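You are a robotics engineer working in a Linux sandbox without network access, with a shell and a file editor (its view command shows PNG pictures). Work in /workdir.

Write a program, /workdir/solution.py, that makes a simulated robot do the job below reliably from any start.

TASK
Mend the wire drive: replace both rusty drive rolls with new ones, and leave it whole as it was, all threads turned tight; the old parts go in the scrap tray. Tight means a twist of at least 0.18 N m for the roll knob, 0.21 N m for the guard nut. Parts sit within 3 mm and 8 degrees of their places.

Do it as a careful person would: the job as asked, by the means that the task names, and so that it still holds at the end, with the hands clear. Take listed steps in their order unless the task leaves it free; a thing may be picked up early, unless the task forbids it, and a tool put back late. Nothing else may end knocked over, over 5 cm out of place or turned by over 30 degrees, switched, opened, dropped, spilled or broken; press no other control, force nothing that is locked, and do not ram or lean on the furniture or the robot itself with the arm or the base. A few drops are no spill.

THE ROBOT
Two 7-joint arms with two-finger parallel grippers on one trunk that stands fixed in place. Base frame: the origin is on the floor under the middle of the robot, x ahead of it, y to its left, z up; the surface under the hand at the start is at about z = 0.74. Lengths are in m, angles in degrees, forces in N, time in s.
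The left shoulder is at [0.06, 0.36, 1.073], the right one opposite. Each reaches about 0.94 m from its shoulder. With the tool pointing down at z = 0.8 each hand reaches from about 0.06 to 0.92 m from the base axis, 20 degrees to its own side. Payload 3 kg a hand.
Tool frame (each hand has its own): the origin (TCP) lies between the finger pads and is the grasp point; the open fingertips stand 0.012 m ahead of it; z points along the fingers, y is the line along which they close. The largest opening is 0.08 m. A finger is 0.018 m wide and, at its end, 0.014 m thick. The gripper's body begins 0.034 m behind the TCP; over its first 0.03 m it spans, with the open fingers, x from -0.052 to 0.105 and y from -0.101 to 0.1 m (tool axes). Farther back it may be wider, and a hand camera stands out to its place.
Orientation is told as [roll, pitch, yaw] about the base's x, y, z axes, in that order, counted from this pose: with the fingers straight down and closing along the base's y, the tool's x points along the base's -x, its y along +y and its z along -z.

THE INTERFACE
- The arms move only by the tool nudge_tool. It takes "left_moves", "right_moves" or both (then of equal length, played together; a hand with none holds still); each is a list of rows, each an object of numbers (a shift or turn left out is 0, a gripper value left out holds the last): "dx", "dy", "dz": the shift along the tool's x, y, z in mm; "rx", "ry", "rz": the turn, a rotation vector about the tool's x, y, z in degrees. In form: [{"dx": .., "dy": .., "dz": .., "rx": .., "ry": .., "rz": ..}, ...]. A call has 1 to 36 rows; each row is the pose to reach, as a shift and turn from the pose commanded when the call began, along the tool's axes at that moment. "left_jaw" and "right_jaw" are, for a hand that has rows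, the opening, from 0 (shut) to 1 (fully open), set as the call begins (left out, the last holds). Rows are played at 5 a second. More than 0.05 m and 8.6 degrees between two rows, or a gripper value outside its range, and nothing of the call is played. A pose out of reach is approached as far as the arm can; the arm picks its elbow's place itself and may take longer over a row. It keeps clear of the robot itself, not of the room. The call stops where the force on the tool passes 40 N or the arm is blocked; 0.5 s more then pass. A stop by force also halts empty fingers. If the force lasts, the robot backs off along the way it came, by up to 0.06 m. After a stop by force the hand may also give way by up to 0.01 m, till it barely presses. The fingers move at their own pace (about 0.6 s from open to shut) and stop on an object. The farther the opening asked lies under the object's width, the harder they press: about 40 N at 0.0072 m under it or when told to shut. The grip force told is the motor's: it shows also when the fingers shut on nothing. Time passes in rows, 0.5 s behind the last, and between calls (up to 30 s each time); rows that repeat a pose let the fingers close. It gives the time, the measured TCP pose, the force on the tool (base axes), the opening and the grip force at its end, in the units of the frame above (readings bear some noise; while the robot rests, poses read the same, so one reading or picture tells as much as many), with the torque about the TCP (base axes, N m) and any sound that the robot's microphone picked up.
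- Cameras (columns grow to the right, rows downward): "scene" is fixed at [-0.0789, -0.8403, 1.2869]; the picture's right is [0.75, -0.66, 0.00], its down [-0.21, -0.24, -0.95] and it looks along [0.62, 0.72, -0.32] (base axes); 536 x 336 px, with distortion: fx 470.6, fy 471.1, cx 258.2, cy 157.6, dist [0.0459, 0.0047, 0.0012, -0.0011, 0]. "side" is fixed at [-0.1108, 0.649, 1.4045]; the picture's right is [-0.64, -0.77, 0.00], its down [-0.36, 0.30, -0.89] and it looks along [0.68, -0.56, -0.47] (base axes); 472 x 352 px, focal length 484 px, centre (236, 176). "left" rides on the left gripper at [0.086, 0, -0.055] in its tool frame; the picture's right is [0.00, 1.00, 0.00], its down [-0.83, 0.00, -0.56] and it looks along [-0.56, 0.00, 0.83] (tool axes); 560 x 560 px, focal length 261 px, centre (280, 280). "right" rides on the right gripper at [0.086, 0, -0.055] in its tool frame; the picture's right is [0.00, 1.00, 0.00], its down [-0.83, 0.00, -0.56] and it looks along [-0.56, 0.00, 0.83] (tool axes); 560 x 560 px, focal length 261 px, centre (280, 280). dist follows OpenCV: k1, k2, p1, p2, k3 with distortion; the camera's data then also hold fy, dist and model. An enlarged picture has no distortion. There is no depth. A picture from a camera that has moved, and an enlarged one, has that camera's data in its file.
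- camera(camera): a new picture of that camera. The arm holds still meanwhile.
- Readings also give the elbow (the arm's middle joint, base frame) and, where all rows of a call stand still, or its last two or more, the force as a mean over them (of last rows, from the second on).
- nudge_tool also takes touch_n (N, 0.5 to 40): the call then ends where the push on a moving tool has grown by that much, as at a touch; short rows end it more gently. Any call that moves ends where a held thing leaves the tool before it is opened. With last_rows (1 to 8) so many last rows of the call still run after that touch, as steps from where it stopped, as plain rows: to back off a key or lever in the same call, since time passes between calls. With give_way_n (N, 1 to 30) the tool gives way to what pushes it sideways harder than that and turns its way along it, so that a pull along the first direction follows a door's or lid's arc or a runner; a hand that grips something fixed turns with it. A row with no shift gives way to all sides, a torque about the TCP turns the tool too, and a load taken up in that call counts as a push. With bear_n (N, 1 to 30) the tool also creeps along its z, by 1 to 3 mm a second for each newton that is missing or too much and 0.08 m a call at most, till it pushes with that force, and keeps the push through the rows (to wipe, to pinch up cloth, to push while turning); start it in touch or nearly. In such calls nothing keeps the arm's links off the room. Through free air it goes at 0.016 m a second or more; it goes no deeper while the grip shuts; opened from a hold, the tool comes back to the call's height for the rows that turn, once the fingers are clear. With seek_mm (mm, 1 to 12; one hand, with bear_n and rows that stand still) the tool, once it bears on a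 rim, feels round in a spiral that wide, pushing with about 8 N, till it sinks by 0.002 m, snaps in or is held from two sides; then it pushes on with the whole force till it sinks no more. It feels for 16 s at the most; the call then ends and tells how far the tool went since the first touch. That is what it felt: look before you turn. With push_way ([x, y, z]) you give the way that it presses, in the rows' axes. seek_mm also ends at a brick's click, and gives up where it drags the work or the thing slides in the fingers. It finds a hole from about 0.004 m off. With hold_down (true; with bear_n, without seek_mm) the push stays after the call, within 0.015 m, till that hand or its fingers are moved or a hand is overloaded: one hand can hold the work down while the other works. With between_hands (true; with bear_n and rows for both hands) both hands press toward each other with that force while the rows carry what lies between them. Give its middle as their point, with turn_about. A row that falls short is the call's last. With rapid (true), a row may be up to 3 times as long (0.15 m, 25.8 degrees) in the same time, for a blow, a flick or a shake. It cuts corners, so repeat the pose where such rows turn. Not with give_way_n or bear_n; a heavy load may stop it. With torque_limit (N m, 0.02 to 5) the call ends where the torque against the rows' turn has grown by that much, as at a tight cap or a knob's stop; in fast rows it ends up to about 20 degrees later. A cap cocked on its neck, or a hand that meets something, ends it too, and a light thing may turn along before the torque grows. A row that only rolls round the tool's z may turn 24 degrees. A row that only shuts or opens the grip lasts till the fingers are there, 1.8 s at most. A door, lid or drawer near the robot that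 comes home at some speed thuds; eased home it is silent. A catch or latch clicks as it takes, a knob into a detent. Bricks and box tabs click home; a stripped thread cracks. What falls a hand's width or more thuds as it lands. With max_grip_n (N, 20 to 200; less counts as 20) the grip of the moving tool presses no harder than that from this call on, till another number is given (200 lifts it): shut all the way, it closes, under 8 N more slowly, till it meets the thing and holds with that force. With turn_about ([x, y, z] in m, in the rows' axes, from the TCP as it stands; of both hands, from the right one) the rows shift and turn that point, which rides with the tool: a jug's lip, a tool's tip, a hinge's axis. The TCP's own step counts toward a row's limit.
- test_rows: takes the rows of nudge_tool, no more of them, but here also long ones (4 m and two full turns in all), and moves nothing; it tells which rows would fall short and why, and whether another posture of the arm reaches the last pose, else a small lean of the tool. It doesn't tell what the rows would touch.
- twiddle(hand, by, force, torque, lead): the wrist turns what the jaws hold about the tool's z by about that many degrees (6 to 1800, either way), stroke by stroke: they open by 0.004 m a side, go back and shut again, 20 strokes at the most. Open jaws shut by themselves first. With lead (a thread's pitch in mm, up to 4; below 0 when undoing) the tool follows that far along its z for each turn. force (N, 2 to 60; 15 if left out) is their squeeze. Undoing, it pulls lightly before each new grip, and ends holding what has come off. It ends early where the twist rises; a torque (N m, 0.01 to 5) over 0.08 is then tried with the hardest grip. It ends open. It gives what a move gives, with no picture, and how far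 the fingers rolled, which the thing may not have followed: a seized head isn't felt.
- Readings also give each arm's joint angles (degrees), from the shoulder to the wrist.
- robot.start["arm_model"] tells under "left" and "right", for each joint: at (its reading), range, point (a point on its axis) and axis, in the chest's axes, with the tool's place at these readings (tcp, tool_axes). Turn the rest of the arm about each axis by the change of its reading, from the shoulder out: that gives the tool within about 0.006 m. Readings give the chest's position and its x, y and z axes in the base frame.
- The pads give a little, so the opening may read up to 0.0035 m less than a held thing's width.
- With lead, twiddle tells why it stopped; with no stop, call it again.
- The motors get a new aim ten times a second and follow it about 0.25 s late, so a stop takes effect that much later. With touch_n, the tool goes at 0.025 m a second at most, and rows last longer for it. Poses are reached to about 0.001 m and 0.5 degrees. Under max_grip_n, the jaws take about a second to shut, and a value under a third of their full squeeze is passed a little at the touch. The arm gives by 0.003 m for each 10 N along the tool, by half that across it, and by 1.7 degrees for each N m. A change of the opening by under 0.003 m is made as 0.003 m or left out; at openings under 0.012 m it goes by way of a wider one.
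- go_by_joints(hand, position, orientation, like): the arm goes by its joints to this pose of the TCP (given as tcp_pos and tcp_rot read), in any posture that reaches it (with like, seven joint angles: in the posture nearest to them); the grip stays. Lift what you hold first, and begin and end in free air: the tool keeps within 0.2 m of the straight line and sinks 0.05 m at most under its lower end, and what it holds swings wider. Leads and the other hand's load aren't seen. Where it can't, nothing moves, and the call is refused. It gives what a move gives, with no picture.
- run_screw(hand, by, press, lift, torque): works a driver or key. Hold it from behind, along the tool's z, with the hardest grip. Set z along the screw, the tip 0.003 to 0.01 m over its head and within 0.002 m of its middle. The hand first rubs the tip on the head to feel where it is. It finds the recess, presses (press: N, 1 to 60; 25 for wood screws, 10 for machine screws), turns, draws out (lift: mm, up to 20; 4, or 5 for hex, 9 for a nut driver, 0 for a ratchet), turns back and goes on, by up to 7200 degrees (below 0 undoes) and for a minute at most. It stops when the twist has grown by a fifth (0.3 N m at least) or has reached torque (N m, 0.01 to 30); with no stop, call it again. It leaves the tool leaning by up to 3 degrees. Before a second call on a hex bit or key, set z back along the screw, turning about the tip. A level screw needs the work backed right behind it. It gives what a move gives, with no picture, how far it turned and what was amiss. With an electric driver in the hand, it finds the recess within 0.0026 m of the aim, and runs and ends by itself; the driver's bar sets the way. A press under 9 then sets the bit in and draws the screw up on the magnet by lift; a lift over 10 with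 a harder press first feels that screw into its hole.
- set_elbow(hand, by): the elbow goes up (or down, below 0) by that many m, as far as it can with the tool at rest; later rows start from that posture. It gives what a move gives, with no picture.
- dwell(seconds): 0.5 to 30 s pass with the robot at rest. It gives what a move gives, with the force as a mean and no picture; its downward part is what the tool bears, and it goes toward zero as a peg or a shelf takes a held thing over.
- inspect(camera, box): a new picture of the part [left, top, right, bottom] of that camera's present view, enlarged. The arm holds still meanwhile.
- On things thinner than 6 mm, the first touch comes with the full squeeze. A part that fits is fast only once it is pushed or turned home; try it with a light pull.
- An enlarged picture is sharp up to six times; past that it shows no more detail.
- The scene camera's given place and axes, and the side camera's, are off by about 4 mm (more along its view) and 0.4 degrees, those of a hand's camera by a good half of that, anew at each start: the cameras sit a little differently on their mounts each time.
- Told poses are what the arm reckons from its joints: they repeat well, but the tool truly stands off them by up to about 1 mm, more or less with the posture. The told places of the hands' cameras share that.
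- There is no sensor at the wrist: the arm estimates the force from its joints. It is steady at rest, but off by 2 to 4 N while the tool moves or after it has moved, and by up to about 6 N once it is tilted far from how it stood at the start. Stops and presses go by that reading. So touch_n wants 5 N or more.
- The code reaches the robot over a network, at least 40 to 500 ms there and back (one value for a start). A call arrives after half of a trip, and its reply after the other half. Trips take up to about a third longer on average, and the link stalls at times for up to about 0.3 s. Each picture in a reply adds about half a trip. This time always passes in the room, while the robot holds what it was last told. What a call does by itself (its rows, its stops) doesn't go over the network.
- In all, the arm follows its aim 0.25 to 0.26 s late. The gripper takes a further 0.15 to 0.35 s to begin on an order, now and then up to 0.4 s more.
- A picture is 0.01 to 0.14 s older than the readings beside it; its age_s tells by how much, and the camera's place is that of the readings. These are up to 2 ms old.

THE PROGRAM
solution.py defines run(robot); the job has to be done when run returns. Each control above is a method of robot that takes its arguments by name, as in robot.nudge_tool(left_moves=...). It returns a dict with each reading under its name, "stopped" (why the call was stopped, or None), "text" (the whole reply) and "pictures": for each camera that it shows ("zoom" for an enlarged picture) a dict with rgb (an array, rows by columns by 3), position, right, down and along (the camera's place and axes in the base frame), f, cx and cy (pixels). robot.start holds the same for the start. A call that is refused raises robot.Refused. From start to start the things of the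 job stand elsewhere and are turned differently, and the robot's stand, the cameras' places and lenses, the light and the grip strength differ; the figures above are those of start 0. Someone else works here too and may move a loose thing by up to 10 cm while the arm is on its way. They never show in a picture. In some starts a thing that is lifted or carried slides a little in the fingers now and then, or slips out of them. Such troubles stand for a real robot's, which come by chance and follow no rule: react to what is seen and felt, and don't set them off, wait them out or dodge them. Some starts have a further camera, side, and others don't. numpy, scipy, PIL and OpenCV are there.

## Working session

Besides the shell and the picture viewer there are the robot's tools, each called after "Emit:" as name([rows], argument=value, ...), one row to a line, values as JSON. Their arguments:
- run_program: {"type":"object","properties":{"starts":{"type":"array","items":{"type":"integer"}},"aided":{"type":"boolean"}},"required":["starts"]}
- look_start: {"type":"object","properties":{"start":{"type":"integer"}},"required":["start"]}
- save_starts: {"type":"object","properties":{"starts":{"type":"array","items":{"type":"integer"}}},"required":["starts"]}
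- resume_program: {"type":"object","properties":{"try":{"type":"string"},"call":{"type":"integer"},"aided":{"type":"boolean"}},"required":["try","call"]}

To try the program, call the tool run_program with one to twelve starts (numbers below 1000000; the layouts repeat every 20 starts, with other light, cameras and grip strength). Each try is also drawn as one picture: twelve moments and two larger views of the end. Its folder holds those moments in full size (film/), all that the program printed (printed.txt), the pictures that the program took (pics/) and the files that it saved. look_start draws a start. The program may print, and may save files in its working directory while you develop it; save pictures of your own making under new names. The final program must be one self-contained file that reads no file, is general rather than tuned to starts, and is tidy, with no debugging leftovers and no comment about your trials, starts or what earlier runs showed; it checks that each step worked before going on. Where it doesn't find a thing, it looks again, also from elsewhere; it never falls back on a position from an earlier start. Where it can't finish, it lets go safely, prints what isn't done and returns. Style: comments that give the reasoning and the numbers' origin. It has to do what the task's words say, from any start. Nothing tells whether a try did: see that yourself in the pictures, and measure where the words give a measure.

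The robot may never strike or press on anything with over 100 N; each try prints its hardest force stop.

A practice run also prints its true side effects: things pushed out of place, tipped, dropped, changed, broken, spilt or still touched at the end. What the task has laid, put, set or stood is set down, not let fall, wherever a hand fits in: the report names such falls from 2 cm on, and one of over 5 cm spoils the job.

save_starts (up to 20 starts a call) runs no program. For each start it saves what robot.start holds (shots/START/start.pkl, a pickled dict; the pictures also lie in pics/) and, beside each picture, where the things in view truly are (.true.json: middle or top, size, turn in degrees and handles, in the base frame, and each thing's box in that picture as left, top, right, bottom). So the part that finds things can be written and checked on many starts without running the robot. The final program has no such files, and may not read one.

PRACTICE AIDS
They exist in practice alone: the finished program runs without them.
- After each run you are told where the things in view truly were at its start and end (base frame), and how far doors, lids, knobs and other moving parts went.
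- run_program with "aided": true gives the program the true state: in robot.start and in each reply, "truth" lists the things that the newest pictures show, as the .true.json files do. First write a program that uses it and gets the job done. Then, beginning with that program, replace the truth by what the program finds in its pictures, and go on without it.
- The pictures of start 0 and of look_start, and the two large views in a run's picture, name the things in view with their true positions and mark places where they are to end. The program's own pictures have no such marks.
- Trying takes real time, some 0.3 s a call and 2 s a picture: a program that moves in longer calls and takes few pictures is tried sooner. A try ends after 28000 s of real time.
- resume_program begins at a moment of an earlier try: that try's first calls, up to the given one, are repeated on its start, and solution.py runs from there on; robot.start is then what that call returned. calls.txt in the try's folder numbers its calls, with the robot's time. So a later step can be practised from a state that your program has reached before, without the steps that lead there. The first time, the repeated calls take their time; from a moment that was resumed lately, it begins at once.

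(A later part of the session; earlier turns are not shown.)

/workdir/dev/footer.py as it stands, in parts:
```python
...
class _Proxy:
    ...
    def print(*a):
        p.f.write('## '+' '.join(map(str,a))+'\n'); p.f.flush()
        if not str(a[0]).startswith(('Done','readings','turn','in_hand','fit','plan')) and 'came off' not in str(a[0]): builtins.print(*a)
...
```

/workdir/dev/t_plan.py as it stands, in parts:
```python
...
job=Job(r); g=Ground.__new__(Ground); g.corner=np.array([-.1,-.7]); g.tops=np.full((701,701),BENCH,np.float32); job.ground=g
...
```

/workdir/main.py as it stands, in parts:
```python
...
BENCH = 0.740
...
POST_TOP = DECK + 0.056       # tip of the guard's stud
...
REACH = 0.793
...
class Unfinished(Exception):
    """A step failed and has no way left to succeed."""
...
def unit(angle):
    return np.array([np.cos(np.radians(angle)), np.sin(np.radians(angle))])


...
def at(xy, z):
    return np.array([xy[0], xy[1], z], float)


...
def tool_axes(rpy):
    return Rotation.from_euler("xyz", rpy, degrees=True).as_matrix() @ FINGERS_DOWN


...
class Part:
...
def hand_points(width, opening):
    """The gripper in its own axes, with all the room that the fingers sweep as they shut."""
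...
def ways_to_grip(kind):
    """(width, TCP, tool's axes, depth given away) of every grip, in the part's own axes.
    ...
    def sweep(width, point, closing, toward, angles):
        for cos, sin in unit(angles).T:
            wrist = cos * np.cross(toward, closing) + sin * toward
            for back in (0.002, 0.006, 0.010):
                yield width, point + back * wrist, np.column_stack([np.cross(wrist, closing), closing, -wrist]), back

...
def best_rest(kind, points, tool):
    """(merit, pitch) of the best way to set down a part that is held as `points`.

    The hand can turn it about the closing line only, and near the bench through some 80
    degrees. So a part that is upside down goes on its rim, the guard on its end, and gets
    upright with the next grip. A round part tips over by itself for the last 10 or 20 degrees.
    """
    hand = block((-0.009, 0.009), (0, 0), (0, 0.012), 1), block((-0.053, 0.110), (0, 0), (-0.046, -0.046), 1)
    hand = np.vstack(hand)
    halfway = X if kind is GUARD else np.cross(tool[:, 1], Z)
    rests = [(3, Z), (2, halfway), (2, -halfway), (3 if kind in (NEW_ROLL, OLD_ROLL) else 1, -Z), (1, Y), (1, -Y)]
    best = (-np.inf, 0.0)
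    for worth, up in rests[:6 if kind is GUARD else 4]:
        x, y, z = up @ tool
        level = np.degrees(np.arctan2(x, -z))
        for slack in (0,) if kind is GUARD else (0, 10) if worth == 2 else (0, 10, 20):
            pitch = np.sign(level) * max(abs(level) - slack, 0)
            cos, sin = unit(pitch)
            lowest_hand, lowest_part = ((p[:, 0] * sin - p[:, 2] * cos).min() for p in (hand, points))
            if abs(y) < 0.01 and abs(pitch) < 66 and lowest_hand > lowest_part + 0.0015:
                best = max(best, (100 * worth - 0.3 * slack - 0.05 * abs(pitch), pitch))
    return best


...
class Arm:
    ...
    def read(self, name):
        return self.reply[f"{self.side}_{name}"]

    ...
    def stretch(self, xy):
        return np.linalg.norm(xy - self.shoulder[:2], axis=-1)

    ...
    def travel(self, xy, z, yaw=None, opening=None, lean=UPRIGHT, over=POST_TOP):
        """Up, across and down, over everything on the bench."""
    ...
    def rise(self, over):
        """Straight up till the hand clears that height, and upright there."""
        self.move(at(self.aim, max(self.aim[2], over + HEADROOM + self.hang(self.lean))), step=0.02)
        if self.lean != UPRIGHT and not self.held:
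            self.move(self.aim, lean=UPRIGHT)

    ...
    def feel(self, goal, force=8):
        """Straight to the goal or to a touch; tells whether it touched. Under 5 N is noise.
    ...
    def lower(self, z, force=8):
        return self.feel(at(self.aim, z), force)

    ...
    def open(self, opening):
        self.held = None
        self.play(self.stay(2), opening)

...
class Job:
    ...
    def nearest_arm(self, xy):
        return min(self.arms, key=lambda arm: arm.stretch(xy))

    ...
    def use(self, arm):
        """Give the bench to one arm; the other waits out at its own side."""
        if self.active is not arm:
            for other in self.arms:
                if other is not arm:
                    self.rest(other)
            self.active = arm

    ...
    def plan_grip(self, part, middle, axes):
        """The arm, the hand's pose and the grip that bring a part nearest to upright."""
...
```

```bash
cd /workdir && sed -n 900,1500p main.py
```

```text
            part.xy, lens = seen[0], seen[1]["position"]
            slant = (part.xy - lens[:2]) / (lens[2] - part.top)
            equations.append(np.column_stack([np.eye(2), -turned(np.eye(2), view).T, -slant]))
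            places.append(part.xy)
        equations, places = np.vstack(equations), np.concatenate(places)
        fit = np.linalg.lstsq(equations, places, rcond=None)[0]
        if np.abs(equations @ fit - places).max() > 0.0015:     # it was moved meanwhile
            return False
        part.xy, arm.camera_shift = fit[:2], fit[2:]
        return True

    def in_tray(self, xy):
        return bool((np.abs(turned(xy - self.tray, -self.tray_direction)) < np.array(TRAY_SIZE) / 2).all())

    def viewer(self, xy):
        return min((arm for arm in self.arms if arm.camera_shift is not None), key=lambda arm: arm.stretch(xy))

    def study(self, part, xy):
        """Look at a place from four sides; the pose of the part if it lies there, else None."""
        arm, half = self.viewer(xy), 0.045 + part.kind.length / 2
        self.use(arm)
        pictures = []
        yaws = np.linspace(arm.yaws[0] + 10, arm.yaws[1] - 10, 4)
        for yaw in yaws if arm.yaw < yaws.mean() else yaws[::-1]:
            # 60 mm short of the place it is in the picture's middle; the guard may stand on end.
            arm.travel(arm.within_reach(xy - 0.06 * unit(yaw), EASY_REACH),
                       max(TRAVEL, BENCH + part.kind.length + 0.035), yaw, FULL_OPENING)
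            pictures.append(arm.look(at(xy, BENCH + 0.035), half + 0.015))
        twins = [other for other in self.parts if other.kind is part.kind and other is not part]
        return fit_pose(pictures, part.kind, xy, half, twins)

    def locate(self, part):
        """The pose of a part, looked for where it was last, then near by, then all over the bench."""
        last, kind = part.xy, part.kind
        pose = self.study(part, last)
        seen = [other.xy for other in self.parts if other.kind is kind]
        places = [last, last + (-0.1, 0.1), last + (-0.1, -0.1)]
        places += [np.array([x, y]) for y in (0.0, 0.25, -0.25) for x in (0.5, 0.7)]
        for place in places:
            if pose:
                break
            arm = self.nearest_arm(place)
            self.use(arm)
            arm.travel(arm.within_reach(place, 0.75), BENCH + 0.25, 0.0, FULL_OPENING)
            plan = Plan(arm.look(), place, BENCH + kind.height / 2, 0.3, 0.001)
            patches = [xy for xy, length, width, _ in plan.blobs(kind.colour(plan.rgb), 0.0)
                       if 0.6 * kind.width < length < 1.3 * kind.length + 0.015 and width > 0.4 * kind.height]
            # Only a close look tells the part from a shadow, a drawing or another job's part.
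            for xy in sorted(patches, key=lambda xy: distance(xy, last)):
                if not pose and distance(xy, place) < 0.25 and all(distance(xy, other) > 0.03 for other in seen):
                    seen.append(xy)
                    pose = self.study(part, xy)
        if not pose:
            raise Unfinished(f"the {kind.name} is not to be found")
        return pose

    # ------------------------------------------------------------ room

    def room(self, without):
        """The clearance function for the bench with the tray, the drive and all parts but one."""
        ground = self.ground
        tops = ground.tops.copy()
        ground.paint_box(tops, self.tray, self.tray_direction, *TRAY_SIZE, TRAY_RIM)
        ground.paint_box(tops, self.tray, self.tray_direction, *np.subtract(TRAY_SIZE, 0.010), TRAY_FLOOR)
        shapes = [(self.post.xy, self.along, block(along, across, (0, 0), 1), top) for along, across, top in DRIVE]
        shapes += [(part.xy, part.direction, part.kind.solid, part.top) for part in self.parts if part is not without]
        for shape in sorted(shapes, key=lambda shape: shape[3]):
            ground.paint(tops, *shape)
        return ground.clearance(tops)

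    def grip_yaw(self, arm, part):
        """The yaw with most room for the hand, or None if it has none. A new roll is taken
        square to its hole where that has room."""
        kind, room = part.kind, self.room(part)
        hand = hand_points(kind.width, kind.width + 0.016)
        if kind is GUARD:
            yaws = [nearest_turn(part.direction, 180, -90 * arm.sign)]
        else:
            yaws = np.arange(nearest_turn(part.direction, 10, arm.yaws[0] + 5), arm.yaws[1], 10)
        gaps = {yaw: room(at(part.xy, part.top + kind.grip) + hand @ tool_axes((0, 0, yaw)).T) for yaw in yaws}

        def merit(yaw):
            skew = abs(nearest_turn(yaw - part.direction, 90)) if kind is NEW_ROLL else 0
            return 1000 * min(gaps[yaw], 0.015) - 0.1 * skew - 0.005 * abs(yaw - self.cross_yaw(arm))
        return max((yaw for yaw in yaws if gaps[yaw] > 0.002), key=merit, default=None)

    def at_hand(self, part):
        """Whether a hand that points straight down gets at an upright part."""
        arm = self.nearest_arm(part.xy)
        return arm.stretch(part.xy) < REACH and self.grip_yaw(arm, part) is not None

    def free_spot(self, arm, other=None):
        """The nearest bare place (and a yaw) for the held part, in reach of `other` too."""
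        grip, room = arm.grip, self.room(arm.held)
        upright = grip.lean == UPRIGHT
        spots = np.mgrid[0.38:0.80:0.01, -0.45:0.45:0.01].reshape(2, -1).T
        reach = EASY_REACH - 0.02 if upright else LEANING_REACH
        spots = spots[np.all([a.stretch(spots) < reach for a in (arm, other or arm)], axis=0)]
        places = np.insert(spots, 2, BENCH + arm.hang(grip.lean), axis=1)[:, None]
        best = (-np.inf,)
        for yaw in [self.cross_yaw(arm)] + ([self.along - 90] if upright and arm.held.kind is not GUARD else []):
            axes = tool_axes((*grip.lean, yaw))
            hand = room(places + hand_points(grip.width, grip.width + 0.025) @ axes.T)
            bare = room((places + grip.points @ axes.T) * (1, 1, 0) + (BENCH + 0.002) * Z)
            # 45 mm of bare bench leaves room for the fingers at this part and at its neighbours.
            merit = (20 * np.minimum(hand, 0.02) + 10 * np.minimum(bare, 0.045)
                     - 0.5 * np.linalg.norm(spots - arm.aim[:2], axis=1) - 0.0002 * abs(yaw - arm.yaw))
            merit[(hand < 0.006) | (bare < 0.012)] = -np.inf
            best = max(best, (merit.max(), tuple(spots[merit.argmax()]), yaw))
        if best[0] == -np.inf:
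            raise Unfinished(f"there is no bare place for the {arm.held.kind.name}")
        return np.array(best[1]), best[2]

    # ------------------------------------------------------------ taking and setting down

    def sits_straight(self, arm):
        """Whether the held part is still where it was gripped; also reads a new roll's turn.

        The camera sees it at a low angle, so sinking shifts its mark as sliding does, and
        a tilt of a few degrees spoils the circle.
        """
        kind, picture = arm.held.kind, arm.look_at_held()
        xy = fit_circle(picture, np.zeros(2), -kind.grip, kind.mark, kind.shade, 0.009)
        print("in_hand", None if xy is None else np.round(xy * 1000, 1))
        if xy is None or np.linalg.norm(xy) > 0.0035:
            return False
        if kind is NEW_ROLL:
            self.gripped_turn = square_direction(picture, xy, -kind.grip)
        return True

    def close_on(self, arm, part, yaw, opening):
        """Come down round a part and shut the fingers; tells whether they hold it."""
        self.use(arm)
        arm.travel(part.xy, np.clip(arm.aim[2], part.top + 0.05, max(TRAVEL, part.top + HOVER)), yaw, opening)
        # Feel the way from over the tallest loose thing, in case one has been moved here.
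        arm.move(at(part.xy, max(part.top + 0.02, BENCH + GUARD.height + 0.016)))
        if not arm.lower(part.top + part.kind.grip, 10):
            arm.shut()
            if arm.grips(part.kind.width):
                return True
            arm.open(opening)
        arm.rise(part.top)
        return False

    def pick_up(self, arm, part):
        """Take a loose part from wherever it is now, with the other arm's help if need be."""
        kind = part.kind
        if self.active.held:
            self.set_aside(self.active)     # a fresh grip puts it straight again
        for _ in range(2 * TRIES):
            taker = arm if arm.stretch(part.xy) < REACH else self.nearest_arm(part.xy)
            expected, yaw = part.xy, self.grip_yaw(taker, part)
            if yaw is None or taker.stretch(part.xy) > REACH or not self.measure(taker, part, yaw):
                self.recover(part)
            yaw = self.grip_yaw(taker, part)
            # If it has moved, look again: the camera is calibrated for a look from straight above.
            if (distance(part.xy, expected) > 0.012 or yaw is None
                    or not self.close_on(taker, part, yaw, kind.width + 0.016)):
                continue
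            taker.take(part)
            self.gripped_turn = part.direction - taker.measured_yaw
            taker.move(at(taker.aim, part.top + 0.03), step=0.02)
            if taker is arm:
                return
            self.set_aside(taker, arm)
        raise Unfinished(f"the {kind.name} could not be picked up")

    def set_down(self, arm, xy, yaw, foot):
        """Lower the held part till it touches and let go; False if it meets something early."""
        part, grip = arm.held, arm.grip
        z = foot + arm.hang(grip.lean)
        # Feel the way down from over the tallest loose thing, in case one has been moved here.
        arm.travel(xy, z + GUARD.height + 0.004, yaw, lean=grip.lean)
        # A part that has slid in the fingers may touch some mm early or late.
        arm.lower(z - 0.008, 6)
        if arm.position[2] > z + 0.008:
            arm.move(at(arm.aim, z + GUARD.height + 0.01), step=0.02)
            return False
        points = arm.position + grip.points @ arm.measured_axes.T
        part.xy, part.foot = (points.min(0) + points.max(0))[:2] / 2, foot
        part.direction = arm.measured_yaw + self.gripped_turn
        arm.open(grip.width + (0.020 if part.kind is GUARD else 0.010))
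        arm.rise(max(points[:, 2].max(), TRAY_RIM))
        return True

    def set_aside(self, arm, other=None):
        """Lay the held part on the bench, where the `other` arm reaches it too."""
        kind = arm.held.kind
        for _ in range(TRIES):
            xy, yaw = self.free_spot(arm, other)
            if self.set_down(arm, xy, yaw, BENCH):
                return
            self.ground.paint_box(self.ground.tops, xy, yaw, kind.length, kind.width, BENCH + GUARD.height)
        raise Unfinished(f"the {kind.name} could not be set down")

    # ------------------------------------------------------------ when a part falls

    def plan_grip(self, part, middle, axes):
        """The arm, the hand's pose and the grip that bring a part nearest to upright."""
        kind, room, solid = part.kind, self.room(part), part.kind.solid
        hands = {width: hand_points(width, width + 0.014) for width in (kind.width, kind.height)}
        best = (-np.inf,)
        for width, point, own_axes, back in ways_to_grip(kind):
            position, tool = middle + axes @ point, axes @ own_axes
            if tool[2, 2] > -0.45 or abs(tool[2, 1]) > 0.65:    # leans over 63, or 40 sideways
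                continue
            # The map may be 2 mm wrong, and the hand goes by feel; but room comes first.
            gap = 1000 * room(position + hands[width] @ tool.T)
            if gap < -2:
                continue
            points = (solid - point) @ own_axes
            merit, pitch = best_rest(kind, points, own_axes)
            merit += 2 * min(gap, 8) - 250 * (gap < 2) - 1000 * back - 20 * abs(tool[2, 1]) - 10 * tool[2, 2]
            merit -= 150 * sum(distance(position, place) < 0.03 and angle_between(tool, failed) < 25
                               for place, failed in part.failed_grips)
            for arm in self.arms:
                angles = tool_angles(tool, np.mean(arm.yaws))
                total = merit - 10 * arm.stretch(position[:2])
                if total > best[0] and arm.yaws[0] < angles[2] < arm.yaws[1] and arm.reaches(position, tool):
                    best = total, arm, position, angles, Grip(width, points, (0.0, pitch))
        if len(best) == 1:
            raise Unfinished(f"the {kind.name} lies where no hand gets at it")
        print("plan", round(best[0]), best[1].side, np.round(best[2] * 1000), np.round(best[3]), best[4].lean)
        return best[1:]

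    def fetch(self, part, middle, axes):
        """Take a part however it lies, and set it on bare bench, nearer to upright."""
        arm, position, angles, grip = self.plan_grip(part, middle, axes)
        lean, tool = tuple(angles[:2]), tool_axes(angles)
        top = (middle + part.kind.solid @ axes.T)[:, 2].max()
        # Straight down, but the last stretch along the pads' faces, so that they pass the part.
        way = Z - tool[2, 1] * tool[:, 1]
        near = position + way * (min(top - position[2], 0.03) + 0.02) / way[2]
        self.use(arm)
        over = max(top, POST_TOP)
        arm.travel(near[:2], over + HEADROOM + arm.hang(lean), angles[2], grip.width + 0.014, lean, over)
        if not arm.feel(near, 10):
            arm.feel(position, 10)
        if distance(arm.position, position) < 0.004:
            arm.shut()
            if arm.grips(grip.width):
                arm.take(part, grip)
                if not arm.feel(arm.aim + 0.025 * Z, 15):   # it might be caught
                    self.set_aside(arm)
                    return
            arm.open(grip.width + 0.014)
        part.failed_grips.append((position, tool))
        arm.rise(over)

    def recover(self, part):
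        """Find a part that isn't where it was, and see that it stands upright and at hand."""
        kind, part.lost = part.kind, True
        for _ in range(2 * TRIES):
            if self.active.held:
                self.set_aside(self.active)
            middle, axes = self.locate(part)
            part.xy, part.foot = middle[:2], middle[2] + kind.crown - kind.height
            part.direction = np.degrees(np.arctan2(axes[1, 0], axes[0, 0]))
            upright = axes[2, 2] > 0.95         # within 18 degrees, which the fit may be off
            stud = next((stud for stud in (self.post, *self.shafts) if stud.fastener is part), None)
            floor = TRAY_FLOOR if kind is OLD_ROLL and self.in_tray(part.xy) else BENCH
            if upright and stud and distance(part.xy, stud.xy) < 0.003:     # the thread may have caught
                part.xy = stud.xy
                self.unscrew(stud)
                continue
            if upright and abs(part.foot - floor) < 0.0035:
                part.foot = floor
                if self.at_hand(part):
                    part.lost = False
                    return
            self.fetch(part, middle, axes)
< truncated lines 272-304 >
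...ount = int(np.ceil(abs(yaw - arm.yaw) / 21))
        roll = [(point, (0, 0, angle)) for angle in np.linspace(arm.yaw, yaw, count + 1)[1:]]
        if arm.play(wait + roll, stud.fastener.kind.width + 0.008):
            raise Blocked(f"the fingers met something at the {stud.name}")
        arm.trim(0.4)

    def lifts_off(self, arm, z):
        """Pull 5 mm above z. On its thread the part stays and the arm gives, with about 15 N."""
        arm.play(arm.line(at(arm.aim, z + 0.005)) * 2)
        return arm.position[2] > z + 0.003

    def unscrew(self, stud):
        """Turn the nut or knob off its stud and lift it away."""
        arm, part = stud.arm, stud.fastener
        kind = part.kind
        begin, end = self.stroke_ends(stud)
        lead = kind.pitch * (end - begin) / 360
        z = part.top + kind.grip
        if not self.close_on(arm, part, begin, kind.width + 0.010):
            raise Blocked(f"the {kind.name} on the {stud.name} could not be gripped")
        stud.xy, turns, part.lost = part.xy, 0.0, True
        # Twice the thread's length leaves room for slipping pads.
        while turns < 2 * THREAD_TURNS:
            first = None
            if turns < 0.8:
                arm.shut()
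                first = arm.position[:2], arm.measured_yaw
            # The stroke ends in a light pull, which lifts the part once it is free.
            poses = arm.line(at(stud.xy, z + lead + 0.003), end, turn_step=21)
            arm.play(arm.stay(2) + poses, 0.0, max_grip_n=GRIP)
            if not arm.grips(kind.width):
                raise Dropped(f"the {kind.name} on the {stud.name} is no longer in the fingers")
            turns += (end - begin) / 360
            z += lead
            if arm.position[2] > z + 0.0015 and self.lifts_off(arm, z + 0.002):
                break
            if first:
                # The gripped part pulls the hand onto its axis along the closing line;
                # two such lines cross on the axis, in the arm's own reckoning.
                ways = np.array([unit(first[1] + 90), unit(arm.measured_yaw + 90)])
                if abs(np.linalg.det(ways)) > 0.5:
                    stud.xy = np.linalg.solve(ways, [ways[0] @ first[0], ways[1] @ arm.position[:2]])
            self.swing_back(stud, z, begin)
        else:
            raise Unfinished(f"the {kind.name} does not come off the {stud.name}")
        arm.take(part)
        print(f"The {kind.name} came off the {stud.name} after {turns:.1f} turns.")

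    def thread_on(self, stud):
        """Set the held nut or knob on its stud and run it down; tells whether it is home."""
        arm, part = stud.arm, stud.fastener
        kind = part.kind
        end, begin = self.stroke_ends(stud)
        lead = kind.pitch * (begin - end) / 360
        seated = stud.seat + kind.height + kind.grip
        z = seated + THREAD_TURNS * kind.pitch
        if not self.slide_on(arm, stud.xy, begin, z):
            return False
        z = arm.position[2]
        arm.play(arm.line(at(stud.xy, z - lead - 0.001), end, turn_step=15))
        z -= lead
        if self.lifts_off(arm, z):
            arm.move(at(arm.aim, TRAVEL), step=0.02)
            return False
        turns, part.xy, part.lost = (begin - end) / 360, stud.xy, True
        while turns < 2 * THREAD_TURNS:
            self.swing_back(stud, z, begin)
            z = max(z - lead, seated)
            # Near the seat go slowly: a stop comes 0.25 s late, and there the twist grows by
            # 0.015 N m a degree. Limits under 0.3 N m would trip on the reading's noise.
            near = turns + (begin - end) / 360 > THREAD_TURNS - 0.2
            poses = arm.line(at(stud.xy, z - 0.0005), end, turn_step=8 if near else 21)
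            stopped = arm.play(arm.stay(2) + poses, 0.0, max_grip_n=GRIP,
                               torque_limit=0.3 if near else 0.45)
            turns += (begin - arm.measured_yaw) / 360
            if (stopped or turns > THREAD_TURNS + 0.2) and self.tighten(stud, z):
                break
        else:
            raise Unfinished(f"the {kind.name} on the {stud.name} does not get tight")
        part.foot, part.loose, part.lost = stud.seat, False, False
        print(f"turns {turns:.2f}")
        if turns < THREAD_TURNS - 1:
            print(f"The {kind.name} binds after only {turns:.1f} turns; starting it again.")
            part.foot = z - kind.grip - kind.height
            self.unscrew(stud)
            return False
        arm.rise(part.top)
        return True

    def tighten(self, stud, z):
        """Turn on in small steps till the measured twist is enough; False if it isn't."""
        arm, kind = stud.arm, stud.fastener.kind
        end, begin = self.stroke_ends(stud)
        point = at(stud.xy, z)
        self.swing_back(stud, z, begin)
        # The reading's offset depends on the way the joints last turned: take it turning on.
        arm.play(arm.line(point, begin - 6))
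        rest = arm.read("wrist_torque")[2]
        arm.shut()
        # One reading scatters by 0.08 N m, so the twist is the mean of four, and the aim
        # lies 0.2 N m over the task's figure. If the pads slip first, half that margin will do.
        readings, twist = [], 0.0
        while arm.yaw - 3 > end and twist < kind.tight + 0.2:
            arm.play(arm.line(point, arm.yaw - 3))
            readings.append(arm.read("wrist_torque")[2] - rest)
            twist = max(twist, sum(readings[-4:]) / 4)
            if len(readings) == 6 and twist < 0.08:     # it still runs free
                break
        arm.open(kind.width + 0.008)
        print("readings", np.round(readings, 2))
        if twist < kind.tight + 0.1:
            return False
        print(f"The {kind.name} on the {stud.name} is tight: {twist:.2f} N m.")
        return True

    # ------------------------------------------------------------ fitting

    def slide_on(self, arm, xy, yaw, z):
        """Lower the held part over a stud till the TCP is at z; tells whether it got there."""
        # The stud's tip stands at most 23 mm over the foot of a part that is in its place.
        reach_in = 0.003 if arm.held.kind.pitch else 0.023 if arm.held.kind is NEW_ROLL else 0.015
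        arm.travel(xy, z + reach_in + 0.012, yaw)
        # If two fresh grips look no better, the light is the likelier cause: go on by feel.
        if not self.sits_straight(arm) and arm.held.fresh_grips < 2:
            print(f"The {arm.held.kind.name} does not look straight in the fingers; taking a fresh grip.")
            arm.held.fresh_grips += 1
            return False
        if arm.held.kind is NEW_ROLL:       # the shafts' flats are square to the drive
            print("turn", round(yaw, 1), round(nearest_turn(self.along - self.gripped_turn, 90, yaw), 1))
            yaw = nearest_turn(self.along - self.gripped_turn, 90, yaw)
        above = at(xy, z + reach_in + 0.003)
        arm.move(above, yaw, step=0.005)
        arm.settle(above)
        arm.lower(z - 0.005)
        if arm.position[2] > z + 0.0018:        # it stands on the rim: feel for the hole
            arm.play(arm.stay(2), bear_n=8, seek_mm=3)
            if arm.position[2] > z + 0.0018:
                arm.lower(z - 0.005)
        if abs(arm.position[2] - z) < 0.0025:
            return True
        arm.move(at(arm.aim, z + reach_in + 0.012), step=0.005)
        return False

    def fit_part(self, arm, part, stud, yaw, foot):
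        """Put the held roll or guard over a stud and let go of it."""
        kind = part.kind
        if not self.slide_on(arm, stud.xy, yaw, foot + kind.height + kind.grip):
            return False
        arm.open(kind.width + (0.020 if kind is GUARD else 0.008))
        part.xy, part.foot, part.loose = stud.xy, foot, False
        arm.rise(part.top)
        return True

    def lift_off(self, arm, part, stud):
        """Take hold of a roll or the guard where it sits on its stud."""
        part.xy = stud.xy
        if not self.close_on(arm, part, self.cross_yaw(arm), part.kind.width + 0.012):
            raise Blocked(f"the {part.kind.name} on the {stud.name} could not be gripped")
        arm.take(part)
        self.gripped_turn = 0.0

    def view_tray(self, arm):
        """Update the tray's place from above it; gives the middles of the rolls in it."""
        for height in (0.03, 0.03, 0.15, 0.15):
            expected = self.tray
            arm.travel(arm.within_reach(expected, EASY_REACH), TRAVEL + height, self.cross_yaw(arm))
            picture = arm.look()
            trays = spot_trays(picture, expected, 0.3)
            if trays:
                self.tray, self.tray_direction = min(trays, key=lambda tray: distance(tray[0], expected))
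                if distance(self.tray, expected) < 0.02:
                    return [xy for xy in spot_parts(picture, OLD_ROLL, self.tray, 0.1, TRAY_FLOOR, None)
                            if self.in_tray(xy)]
        raise Unfinished("the scrap tray is not to be found")

    def lay_in_tray(self, arm):
        """Lay the held roll in the tray, beside any that is there; tells whether it lies there."""
        roll = arm.held
        there = self.view_tray(arm)
        others = [other for other in self.old_rolls if other is not roll and other.foot == TRAY_FLOOR]
        for other, xy in zip(others, there):
            other.xy = xy
        # The floor measures 126 by 106 mm; a roll keeps 7 mm from the walls.
        places = self.tray + turned(np.mgrid[-0.036:0.037:0.006, -0.026:0.027:0.0065].reshape(2, -1).T,
                                    self.tray_direction)
        gaps = np.min([np.linalg.norm(places - other.xy, axis=1) for other in others] + [np.ones(len(places))], 0)
        hand, room = hand_points(OLD_ROLL.width, OLD_ROLL.width + 0.010), self.room(roll)
        points = np.insert(places, 2, TRAY_FLOOR + arm.hang(UPRIGHT), axis=1)[:, None]
        best = (-np.inf,)
        for yaw in np.arange(nearest_turn(self.tray_direction, 10, arm.yaws[0] + 5), arm.yaws[1], 10):
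            merit = (10 * np.minimum(gaps, 0.048) + np.minimum(room(points + hand @ tool_axes((0, 0, yaw)).T), 0.008)
                     - 0.02 * arm.stretch(places) - 1e-5 * abs(yaw - arm.yaw) - (arm.stretch(places) > REACH))
            best = max(best, (merit.max(), tuple(places[merit.argmax()]), yaw))
        if best[0] < 0 or not self.set_down(arm, np.array(best[1]), best[2], TRAY_FLOOR):
            return False
        if len(self.view_tray(arm)) > len(there):
            return True
        return self.in_tray(self.locate(roll)[0][:2])

    # ------------------------------------------------------------ the steps

    def take_off(self, part, stud):
        """Take a nut, a knob or the guard off its stud and set it on the bench."""
        def step():
            if part is self.guard and not part.loose:
                self.lift_off(stud.arm, part, stud)
            elif not part.loose:
                if not self.measure(stud.arm, part, self.cross_yaw(stud.arm)):
                    return False
                self.unscrew(stud)
            if self.active.held:
                self.set_aside(self.active)
            return True
        self.persist(part, step)

    def scrap_roll(self, shaft, roll):
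        def step():
            arm = self.arm_for(roll.xy, self.tray)
            if not roll.loose:
                self.lift_off(arm if arm.stretch(shaft.xy) < REACH else shaft.arm, roll, shaft)
            if self.active.held and self.active is not arm:
                self.set_aside(self.active, arm)
            if not arm.held:
                self.pick_up(arm, roll)
            return self.lay_in_tray(arm)
        self.persist(roll, step)
        roll.loose = False

    def fit_roll(self, shaft):
        # The nearest roll, unless the other one spares passing a roll from arm to arm.
        def passes(roll, shaft):
            return int(self.arm_for(roll.xy, shaft.xy).stretch(roll.xy) > REACH)

        def cost(roll):
            others = [(r, s) for r in self.new_rolls if r.loose and r is not roll
                      for s in self.shafts if s is not shaft]
            return passes(roll, shaft) + sum(passes(*other) for other in others) + distance(roll.xy, shaft.xy)
        roll = min((roll for roll in self.new_rolls if roll.loose), key=cost)

        def step():
            arm = self.arm_for(roll.xy, shaft.xy)
            self.pick_up(arm, roll)
            yaw = nearest_turn(self.along - self.gripped_turn, 90, self.cross_yaw(arm))
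            return self.fit_part(arm, roll, shaft, yaw, ROLL_SEAT)
        self.persist(roll, step)

    def fit_guard(self):
        arm = self.post.arm

        def step():
            self.pick_up(arm, self.guard)
            if not self.fit_part(arm, self.guard, self.post, self.cross_yaw(arm), DECK):
                return False
            self.guard.direction = self.along
            return True
        self.persist(self.guard, step)

    def fit_fastener(self, stud):
        def step():
            self.pick_up(stud.arm, stud.fastener)
            return self.thread_on(stud)
        self.persist(stud.fastener, step)

    def steps(self):
        """(what, how) in order: the leaflet backward, then forward."""
        steps = [("take off the guard nut", lambda: self.take_off(self.post.fastener, self.post)),
                 ("take off the guard", lambda: self.take_off(self.guard, self.post))]
        for i, name in enumerate(("left", "right")):
            steps.append((f"take off the {name} knob",
                          lambda i=i: self.take_off(self.shafts[i].fastener, self.shafts[i])))
            steps.append((f"scrap the {name} rusty roll",
                          lambda i=i: self.scrap_roll(self.shafts[i], self.old_rolls[i])))
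        for i, name in ((1, "right"), (0, "left")):
            steps.append((f"fit the {name} new roll", lambda i=i: self.fit_roll(self.shafts[i])))
        for i, name in enumerate(("left", "right")):
            steps.append((f"screw on the {name} knob", lambda i=i: self.fit_fastener(self.shafts[i])))
        return [("find the parts", self.survey), *steps, ("put back the guard", self.fit_guard),
                ("screw on the guard nut", lambda: self.fit_fastener(self.post))]

    def stand_clear(self):
        """Set down whatever is still held and take both hands away."""
        for arm in self.arms:
            try:
                if arm.held:
                    self.set_aside(arm)
            except (Unfinished, self.robot.Refused) as trouble:
                print(f"The {arm.side} hand could not set its part down: {trouble}")
            try:
                if arm.read("grasp_force") > 5:
                    arm.open(arm.read("opening") + 0.008)
                arm.held = None
                self.rest(arm)
            except (Unfinished, self.robot.Refused) as trouble:
                print(f"The {arm.side} hand could not draw back: {trouble}")


def run(robot):
    job = Job(robot)
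```

```bash
cd /workdir && sed -n 1168,1210p main.py; echo ......; sed -n 1497,1512p main.py; echo; cat dev/t_plan.py; echo; cat dev/x_juggle.py; cat dev/footer.py
```

```text
                    part.lost = False
                    return
            self.fetch(part, middle, axes)
        raise Unfinished(f"the {kind.name} could not be put right")

    def persist(self, part, step):
        """Run a step that carries a part, and again whenever the part falls or isn't got home."""
        for _ in range(3 * TRIES):
            try:
                if part.lost:
                    self.recover(part)
                if step():
                    return
            except (Dropped, Blocked) as trouble:
                print(f"Trying again, for {trouble}.")
                arm = self.active
                if isinstance(trouble, Dropped):
                    arm.held, part.xy, part.loose, part.lost = None, arm.position[:2], True, True
                arm.rise(POST_TOP)
        raise Unfinished(f"the {part.kind.name} could not be put in its place")

    # ------------------------------------------------------------ threads

    def stroke_ends(self, stud):
        """Yaws at which an undoing stroke begins and ends. On a knob the fingers would
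        meet the post beyond 60 degrees from across the drive; the nut stands free."""
        sweep = 60 if stud.fastener.kind is KNOB else 80
        middle = self.cross_yaw(stud.arm)
        return max(middle - sweep, stud.arm.yaws[0]), min(middle + sweep, stud.arm.yaws[1])

    def swing_back(self, stud, z, yaw):
        """Open by 4 mm a side and roll back for a new grip (a rolling row may turn 24)."""
        arm, point = stud.arm, at(stud.xy, z)
        arm.held = None
        wait = [(point, (0, 0, arm.yaw))] * 2
        count = int(np.ceil(abs(yaw - arm.yaw) / 21))
        roll = [(point, (0, 0, angle)) for angle in np.linspace(arm.yaw, yaw, count + 1)[1:]]
        if arm.play(wait + roll, stud.fastener.kind.width + 0.008):
            raise Blocked(f"the fingers met something at the {stud.name}")
        arm.trim(0.4)

    def lifts_off(self, arm, z):
        """Pull 5 mm above z. On its thread the part stays and the arm gives, with about 15 N."""
......


def run(robot):
    job = Job(robot)
    steps = job.steps()
    try:
        while steps:
            steps[0][1]()
            print("Done:", steps.pop(0)[0])
    except (Unfinished, robot.Refused) as trouble:
        print(f"Stopped: {trouble}.")
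        print("Not done:", "; ".join(what for what, _ in steps))
    job.stand_clear()

import sys,time; sys.path.insert(0,'.')
from main import *
import pickle
class R: pass
r=R(); r.start=pickle.load(open('shots/0/start.pkl','rb'))
job=Job(r); g=Ground.__new__(Ground); g.corner=np.array([-.1,-.7]); g.tops=np.full((701,701),BENCH,np.float32); job.ground=g
job.tray,job.tray_direction=np.array([.7,-.23]),0.; job.along=90.
job.post=Stud('p',np.array([.716,0.]),0,job.arms[0],None); job.active=job.arms[0]
Rx=lambda a:Rotation.from_euler('x',a,degrees=True).as_matrix(); Ry=lambda a:Rotation.from_euler('y',a,degrees=True).as_matrix()
for kind,axs in ((GUARD,(np.eye(3),Rx(180),Rx(90),Ry(90))),(NUT,(np.eye(3),Rx(180),Rx(90))),(KNOB,(Rx(180),Rx(90))),(NEW_ROLL,(Rx(90),))):
  for ax in axs:
    for xy in ((.55,.05),(.716-.044-kind.width/2-.002,0.)):
        a=about_z(90)@ax; z=BENCH-(kind.solid@a.T)[:,2].min(); t=time.time()
        print(kind.name,np.round(a[:,2]),xy,end=' ')
        try:
            arm,p,an,gr=job.plan_grip(Part(kind,np.array(xy)),at(xy,z),a)
        except Unfinished as e: print(e)
arm.take(Part(kind,np.array(xy)),gr); t1=time.time(); print(t1-t,job.free_spot(arm),time.time()-t1)


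N_DROPS=8
def run(robot):
    import pickle,time
    global fit_pose
    job=Job(robot)
    rng=np.random.default_rng(int(1e4*abs(robot.start['left_tcp_pos'][0])+1e5*abs(robot.start['right_tcp_pos'][1]))+SEED)
    of=fit_pose; cnt=[0]
    def fp(pictures,kind,xy,half,twins):
        t0=time.time(); r=of(pictures,kind,xy,half,twins); cnt[0]+=1
        name={'guard':'roll guard','new roll':'new drive roll','rusty roll':'rusty drive roll'}.get(kind.name,kind.name)
        tr=[t for t in robot.last.get('truth',[]) if t['name']==name]
        pickle.dump(dict(pics=[{**{k:p[k] for k in('position','right','down','along','f','cx','cy')},'png':cv2.imencode('.png',p['rgb'])[1]} for p in pictures],kind=kind.name,xy=xy,half=half,twins=[(t.xy,t.foot,t.direction) for t in twins],truth=tr,fit=r),open('study%02d.pkl'%cnt[0],'wb'))
        print('readings study',cnt[0],'%.1fs'%(time.time()-t0),None if r is None else (np.round(r[0]*1000),'tilt %.0f'%np.degrees(np.arccos(r[1][2,2]))),[(np.round(np.array(t['centre'])*1000),t['tilt']) for t in tr])
        return r
    fit_pose=fp
    for what,how in job.steps()[:4]: how()
    parts=[job.post.fastener,job.guard,job.guard,job.shafts[0].fastener,job.shafts[0].fastener,job.new_rolls[0],job.old_rolls[0],job.post.fastener]
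    rng.shuffle(parts); gone=[]; out=[]
    for part in parts[:N_DROPS]:
        if part in gone: continue
        t0=job.active.reply['clock']
        def grab():
            arm=job.nearest_arm(part.xy)
            if not part.loose: job.lift_off(arm,part,job.shafts[0])
            else: job.pick_up(arm,part)
            over=rng.random()<.6
            xy=job.post.xy+(rng.uniform([-.07,-.09],[.01,.09]) if over else rng.uniform([-.2,-.12],[-.1,.12]))
            xy=arm.within_reach(xy,.72)
            pitch=0. if over and rng.random()<.7 else -rng.uniform(40,75)
            arm.travel(xy,TRAVEL,job.cross_yaw(arm)+rng.uniform(-20,20),lean=(0.,pitch))
            print('readings THROW',part.kind.name,over,pitch)
            arm.open(FULL_OPENING); part.xy,part.lost=arm.position[:2],True
            arm.rise(POST_TOP); return True
        try:
            job.persist(part,grab); n0=cnt[0]
            job.persist(part,lambda:True); out.append('%s:%d'%(part.kind.name.replace(' ','_'),cnt[0]-n0))
        except (Unfinished,robot.Refused) as e:
            out.append('[%s FAIL@%d %s]'%(part.kind.name,robot.n,e)); gone.append(part); print('readings FAIL',e); job.stand_clear()
    print(' '.join(out))
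    job.stand_clear()
SEED=0


# ---- development only
_run=run
class _Proxy:
    def __init__(s,robot):
        s._r=robot; s.start=robot.start; s.Refused=robot.Refused; s.n=0; s.f=open('log.txt','w'); s.t={}
        if 'left' not in s.start.get('pictures',{}) or 'right' not in s.start['pictures']:
            s.start=dict(robot.dwell(seconds=0.5)); s.start['pictures']={c:robot.camera(camera=c)['pictures'][c] for c in('left','right')}
    def __getattr__(s,name):
        fn=getattr(s._r,name)
        def call(**k):
            import inspect as I
            r=fn(**k); s.n+=1; s.last=r
            h='left' if ('left_moves' in k or k.get('camera')=='left') else 'right' if ('right_moves' in k or k.get('camera')=='right') else s.h
            s.h=h
            who='/'.join(f.function for f in I.stack()[1:5][::-1] if f.function not in('play','<lambda>'))
            o={a:(round(b,3) if isinstance(b,float) else b) for a,b in k.items() if 'moves' not in a and a not in('camera','max_grip_n','seconds')}
            ex=[l for l in r['text'].split('\n') if not any(l.startswith(w) for w in ['left','right','chest','clock','stopped']) and 'times;' not in l]
            tr=''
            cur={}
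            for t in r.get('truth',[]):
                if 'centre' in t and any(w in t['name'] for w in ['roll','guard','scrap']):
                    key=(t['name'],tuple(t['centre']),t['yaw'],t['tilt']); cur[key]=1
                    if key not in s.t: tr+=' <%s %s y%.0f t%s>'%(t['name'].replace(' drive','').replace(' ','_'),','.join('%.0f'%(1000*v) for v in t['centre']),t['yaw'],t['tilt'])
            s.t.update(cur)
            if 'clock' not in r:
                s.f.write('%d %s %s %s%s\n'%(s.n,h[0].upper(),who,name,tr)); s.f.flush(); return r
            s.f.write('%d %.0fs %s %s %s p%s r%s F%s Tz%.2f o%.1f/%.0f %s %s%s\n'%(s.n,r['clock'],h[0].upper(),who,o or '',','.join('%.1f'%(1000*v) for v in r[h+'_tcp_pos']),','.join('%.1f'%v for v in r[h+'_tcp_rot']),','.join('%.0f'%v for v in r[h+'_wrist_force']),r[h+'_wrist_torque'][2],1000*r[h+'_opening'],r[h+'_grasp_force'],('STOP['+r['stopped'][:400].replace('the commanded pose','cp').replace('the force on the tool changed by as much as was asked; cp now lies on the row\'s line, as far along as the tool got','touch')+']') if r['stopped'] else '',ex or '',tr)); s.f.flush()
            return r
        return call
def run(robot):
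    global print
    import builtins,time
    p=_Proxy(robot); t0=time.time()
    def print(*a):
        p.f.write('## '+' '.join(map(str,a))+'\n'); p.f.flush()
        if not str(a[0]).startswith(('Done','readings','turn','in_hand','fit','plan')) and 'came off' not in str(a[0]): builtins.print(*a)
    oc=Job.calibrate
    def cal(s,arm,part,yaw):
        r=oc(s,arm,part,yaw); p.f.write('## calib %s %s %s %s\n'%(arm.side,r,arm.camera_shift,part.xy)); return r
    Job.calibrate=cal
    om=Job.measure
    def me(s,arm,part,yaw):
        r=om(s,arm,part,yaw); p.f.write('## measure %s %s %s dir %.1f\n'%(part.kind.name,r,np.round(part.xy*1000,1),part.direction)); return r
    Job.measure=me
    ou=Job.unscrew
    def un(s,stud):
        r=ou(s,stud); p.f.write('## felt axis %s along %.2f\n'%(np.round(stud.xy*1000,1),s.along)); return r
    Job.unscrew=un
    try: _run(p)
    finally:
        Job.calibrate=oc; Job.measure=om; Job.unscrew=ou
        builtins.print('real',round(time.time()-t0))
```

```bash
cd /workdir && python - <<'E'
s=open('main.py').read()
s=s.replace("for back in (0.002, 0.006, 0.010):","for back in (0.002, 0.006, 0.009, 0.012):")
s=s.replace("pitch = np.sign(level) * max(abs(level) - slack, 0)","pitch = float(round(np.sign(level) * max(abs(level) - slack, 0)))")
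s=s.replace('''        if len(best) == 1:
            raise Unfinished(f"the {kind.name} lies where no hand gets at it")
        print("plan", round(best[0]), best[1].side, np.round(best[2] * 1000), np.round(best[3]), best[4].lean)
        return best[1:]

    def fetch(self, part, middle, axes):
        """Take a part however it lies, and set it on bare bench, nearer to upright."""
        arm, position, angles, grip = self.plan_grip(part, middle, axes)
        lean, tool = tuple(angles[:2]), tool_axes(angles)
''','''        if best[1:]: print("plan", round(best[0]), best[1].side, np.round(best[2] * 1000), np.round(best[3]), best[4].lean)
        return best[1:]

    def drag(self, part, middle, axes):
        """Press shut fingers on a part that lies too close to a wall, and draw it 40 mm away."""
        arm, room = self.nearest_arm(middle[:2]), self.room(part)
        if arm.stretch(middle[:2]) > REACH:
            raise Unfinished(f"the {part.kind.name} lies where no hand gets at it")
        solid = middle + part.kind.solid @ axes.T
        top, hand = solid[:, 2].max(), hand_points(0.0, 0.0)
        way = max(unit(np.arange(0, 360, 15)).T * 0.04,
                  key=lambda way: sum(room(solid + at(way * share, 0.003)) for share in (0.25, 0.5, 1)))
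        yaw = max(np.arange(arm.yaws[0] + 5, arm.yaws[1], 10),
                  key=lambda yaw: room(at(middle, top + 0.014) + hand @ tool_axes((0, 0, yaw)).T))
        self.use(arm)
        arm.travel(middle[:2], top + 0.03, yaw, 0.0, over=max(top, POST_TOP))
        if arm.lower(BENCH + 0.014, 6):
            arm.feel(arm.aim + at(way, 0), 20)
        arm.rise(top)

    def fetch(self, part, middle, axes):
        """Take a part however it lies, and set it on bare bench, nearer to upright."""
        plan = self.plan_grip(part, middle, axes)
        if not plan:
            return self.drag(part, middle, axes)
        arm, position, angles, grip = plan
        lean, tool = tuple(angles[:2]), tool_axes(angles)
''')
s=s.replace('''"""The arm, the hand's pose and the grip that bring a part nearest to upright."""''','''"""The arm, the hand's pose and the grip that bring a part nearest to upright, if any."""''')
s=s.replace('''        best = (-np.inf,)
        for width, point, own_axes, back in ways_to_grip(kind):''','''        best = (-300,)      # a grip that is worth less has failed twice, or has no room
        for width, point, own_axes, back in ways_to_grip(kind):''')
open('main.py','w').write(s)
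t=open('dev/t_plan.py').read()
t=t.replace("arm,p,an,gr=job.plan_grip(Part(kind,np.array(xy)),at(xy,z),a)","arm,p,an,gr=job.plan_grip(Part(kind,np.array(xy)),at(xy,z),a)").replace("except Unfinished as e: print(e)","except ValueError as e: print('none')")
open('dev/t_plan.py','w').write(t)
E
python dev/t_plan.py
```

```text
guard [0. 0. 1.] (0.55, 0.05) plan 319 left [550. 122. 764.] [  0.   0. -90.] (0.0, 0.0)
guard [0. 0. 1.] (0.6425, 0.0) none
guard [ 0. -0. -1.] (0.55, 0.05) plan 214 left [550. 123. 764.] [  0. -25. -90.] (0.0, 65.0)
guard [ 0. -0. -1.] (0.6425, 0.0) none
guard [ 1. -0.  0.] (0.55, 0.05) plan 214 left [550. 123. 769.] [  0. -25. -90.] (0.0, 65.0)
guard [ 1. -0.  0.] (0.6425, 0.0) none
guard [0. 1. 0.] (0.55, 0.05) plan 314 left [550.  51. 892.] [  0. -35. -90.] (0.0, 55.0)
guard [0. 1. 0.] (0.6425, 0.0) plan 313 left [642.   1. 892.] [  0. -35. -90.] (0.0, 55.0)
guard nut [0. 0. 1.] (0.55, 0.05) plan 318 left [550.  50. 756.] [0. 0. 0.] (0.0, 0.0)
guard nut [0. 0. 1.] (0.6539999999999999, 0.0) plan 317 left [654.   0. 755.] [ 0. -5.  0.] (0.0, -5.0)
guard nut [ 0. -0. -1.] (0.55, 0.05) plan 202 left [546.  53. 757.] [  0. -25. -30.] (0.0, 55.0)
guard nut [ 0. -0. -1.] (0.6539999999999999, 0.0) plan 200 left [649.   0. 757.] [  0. -25.   0.] (0.0, 55.0)
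guard nut [ 1. -0.  0.] (0.55, 0.05) plan 308 left [551.  50. 758.] [ 0. 40.  0.] (0.0, -30.0)
guard nut [ 1. -0.  0.] (0.6539999999999999, 0.0) plan 217 left [654.   0. 758.] [ 0. -5.  0.] (0.0, -5.0)
roll knob [ 0. -0. -1.] (0.55, 0.05) plan 202 left [546.  53. 757.] [  0. -25. -30.] (0.0, 55.0)
roll knob [ 0. -0. -1.] (0.6569999999999999, 0.0) plan 200 left [651.   0. 756.] [  0. -30.   0.] (0.0, 50.0)
roll knob [ 1. -0.  0.] (0.55, 0.05) plan 304 left [554.  50. 758.] [ 0. 40.  0.] (0.0, -30.0)
roll knob [ 1. -0.  0.] (0.6569999999999999, 0.0) plan 209 left [657.   0. 755.] [ 0. -5.  0.] (0.0, -5.0)
new roll [ 1. -0.  0.] (0.55, 0.05) plan 305 left [548.  50. 766.] [  0. -20.   0.] (0.0, 50.0)
new roll [ 1. -0.  0.] (0.6499999999999999, 0.0) plan 304 left [648.   0. 766.] [  0. -20.   0.] (0.0, 50.0)
0.4392223358154297 (array([0.52, 0.19]), -90.0) 0.3063793182373047
```

```bash
cd /workdir && cat main.py dev/x_juggle.py dev/footer.py > solution.py && python -c "import solution"
```

```text
(no output)
```

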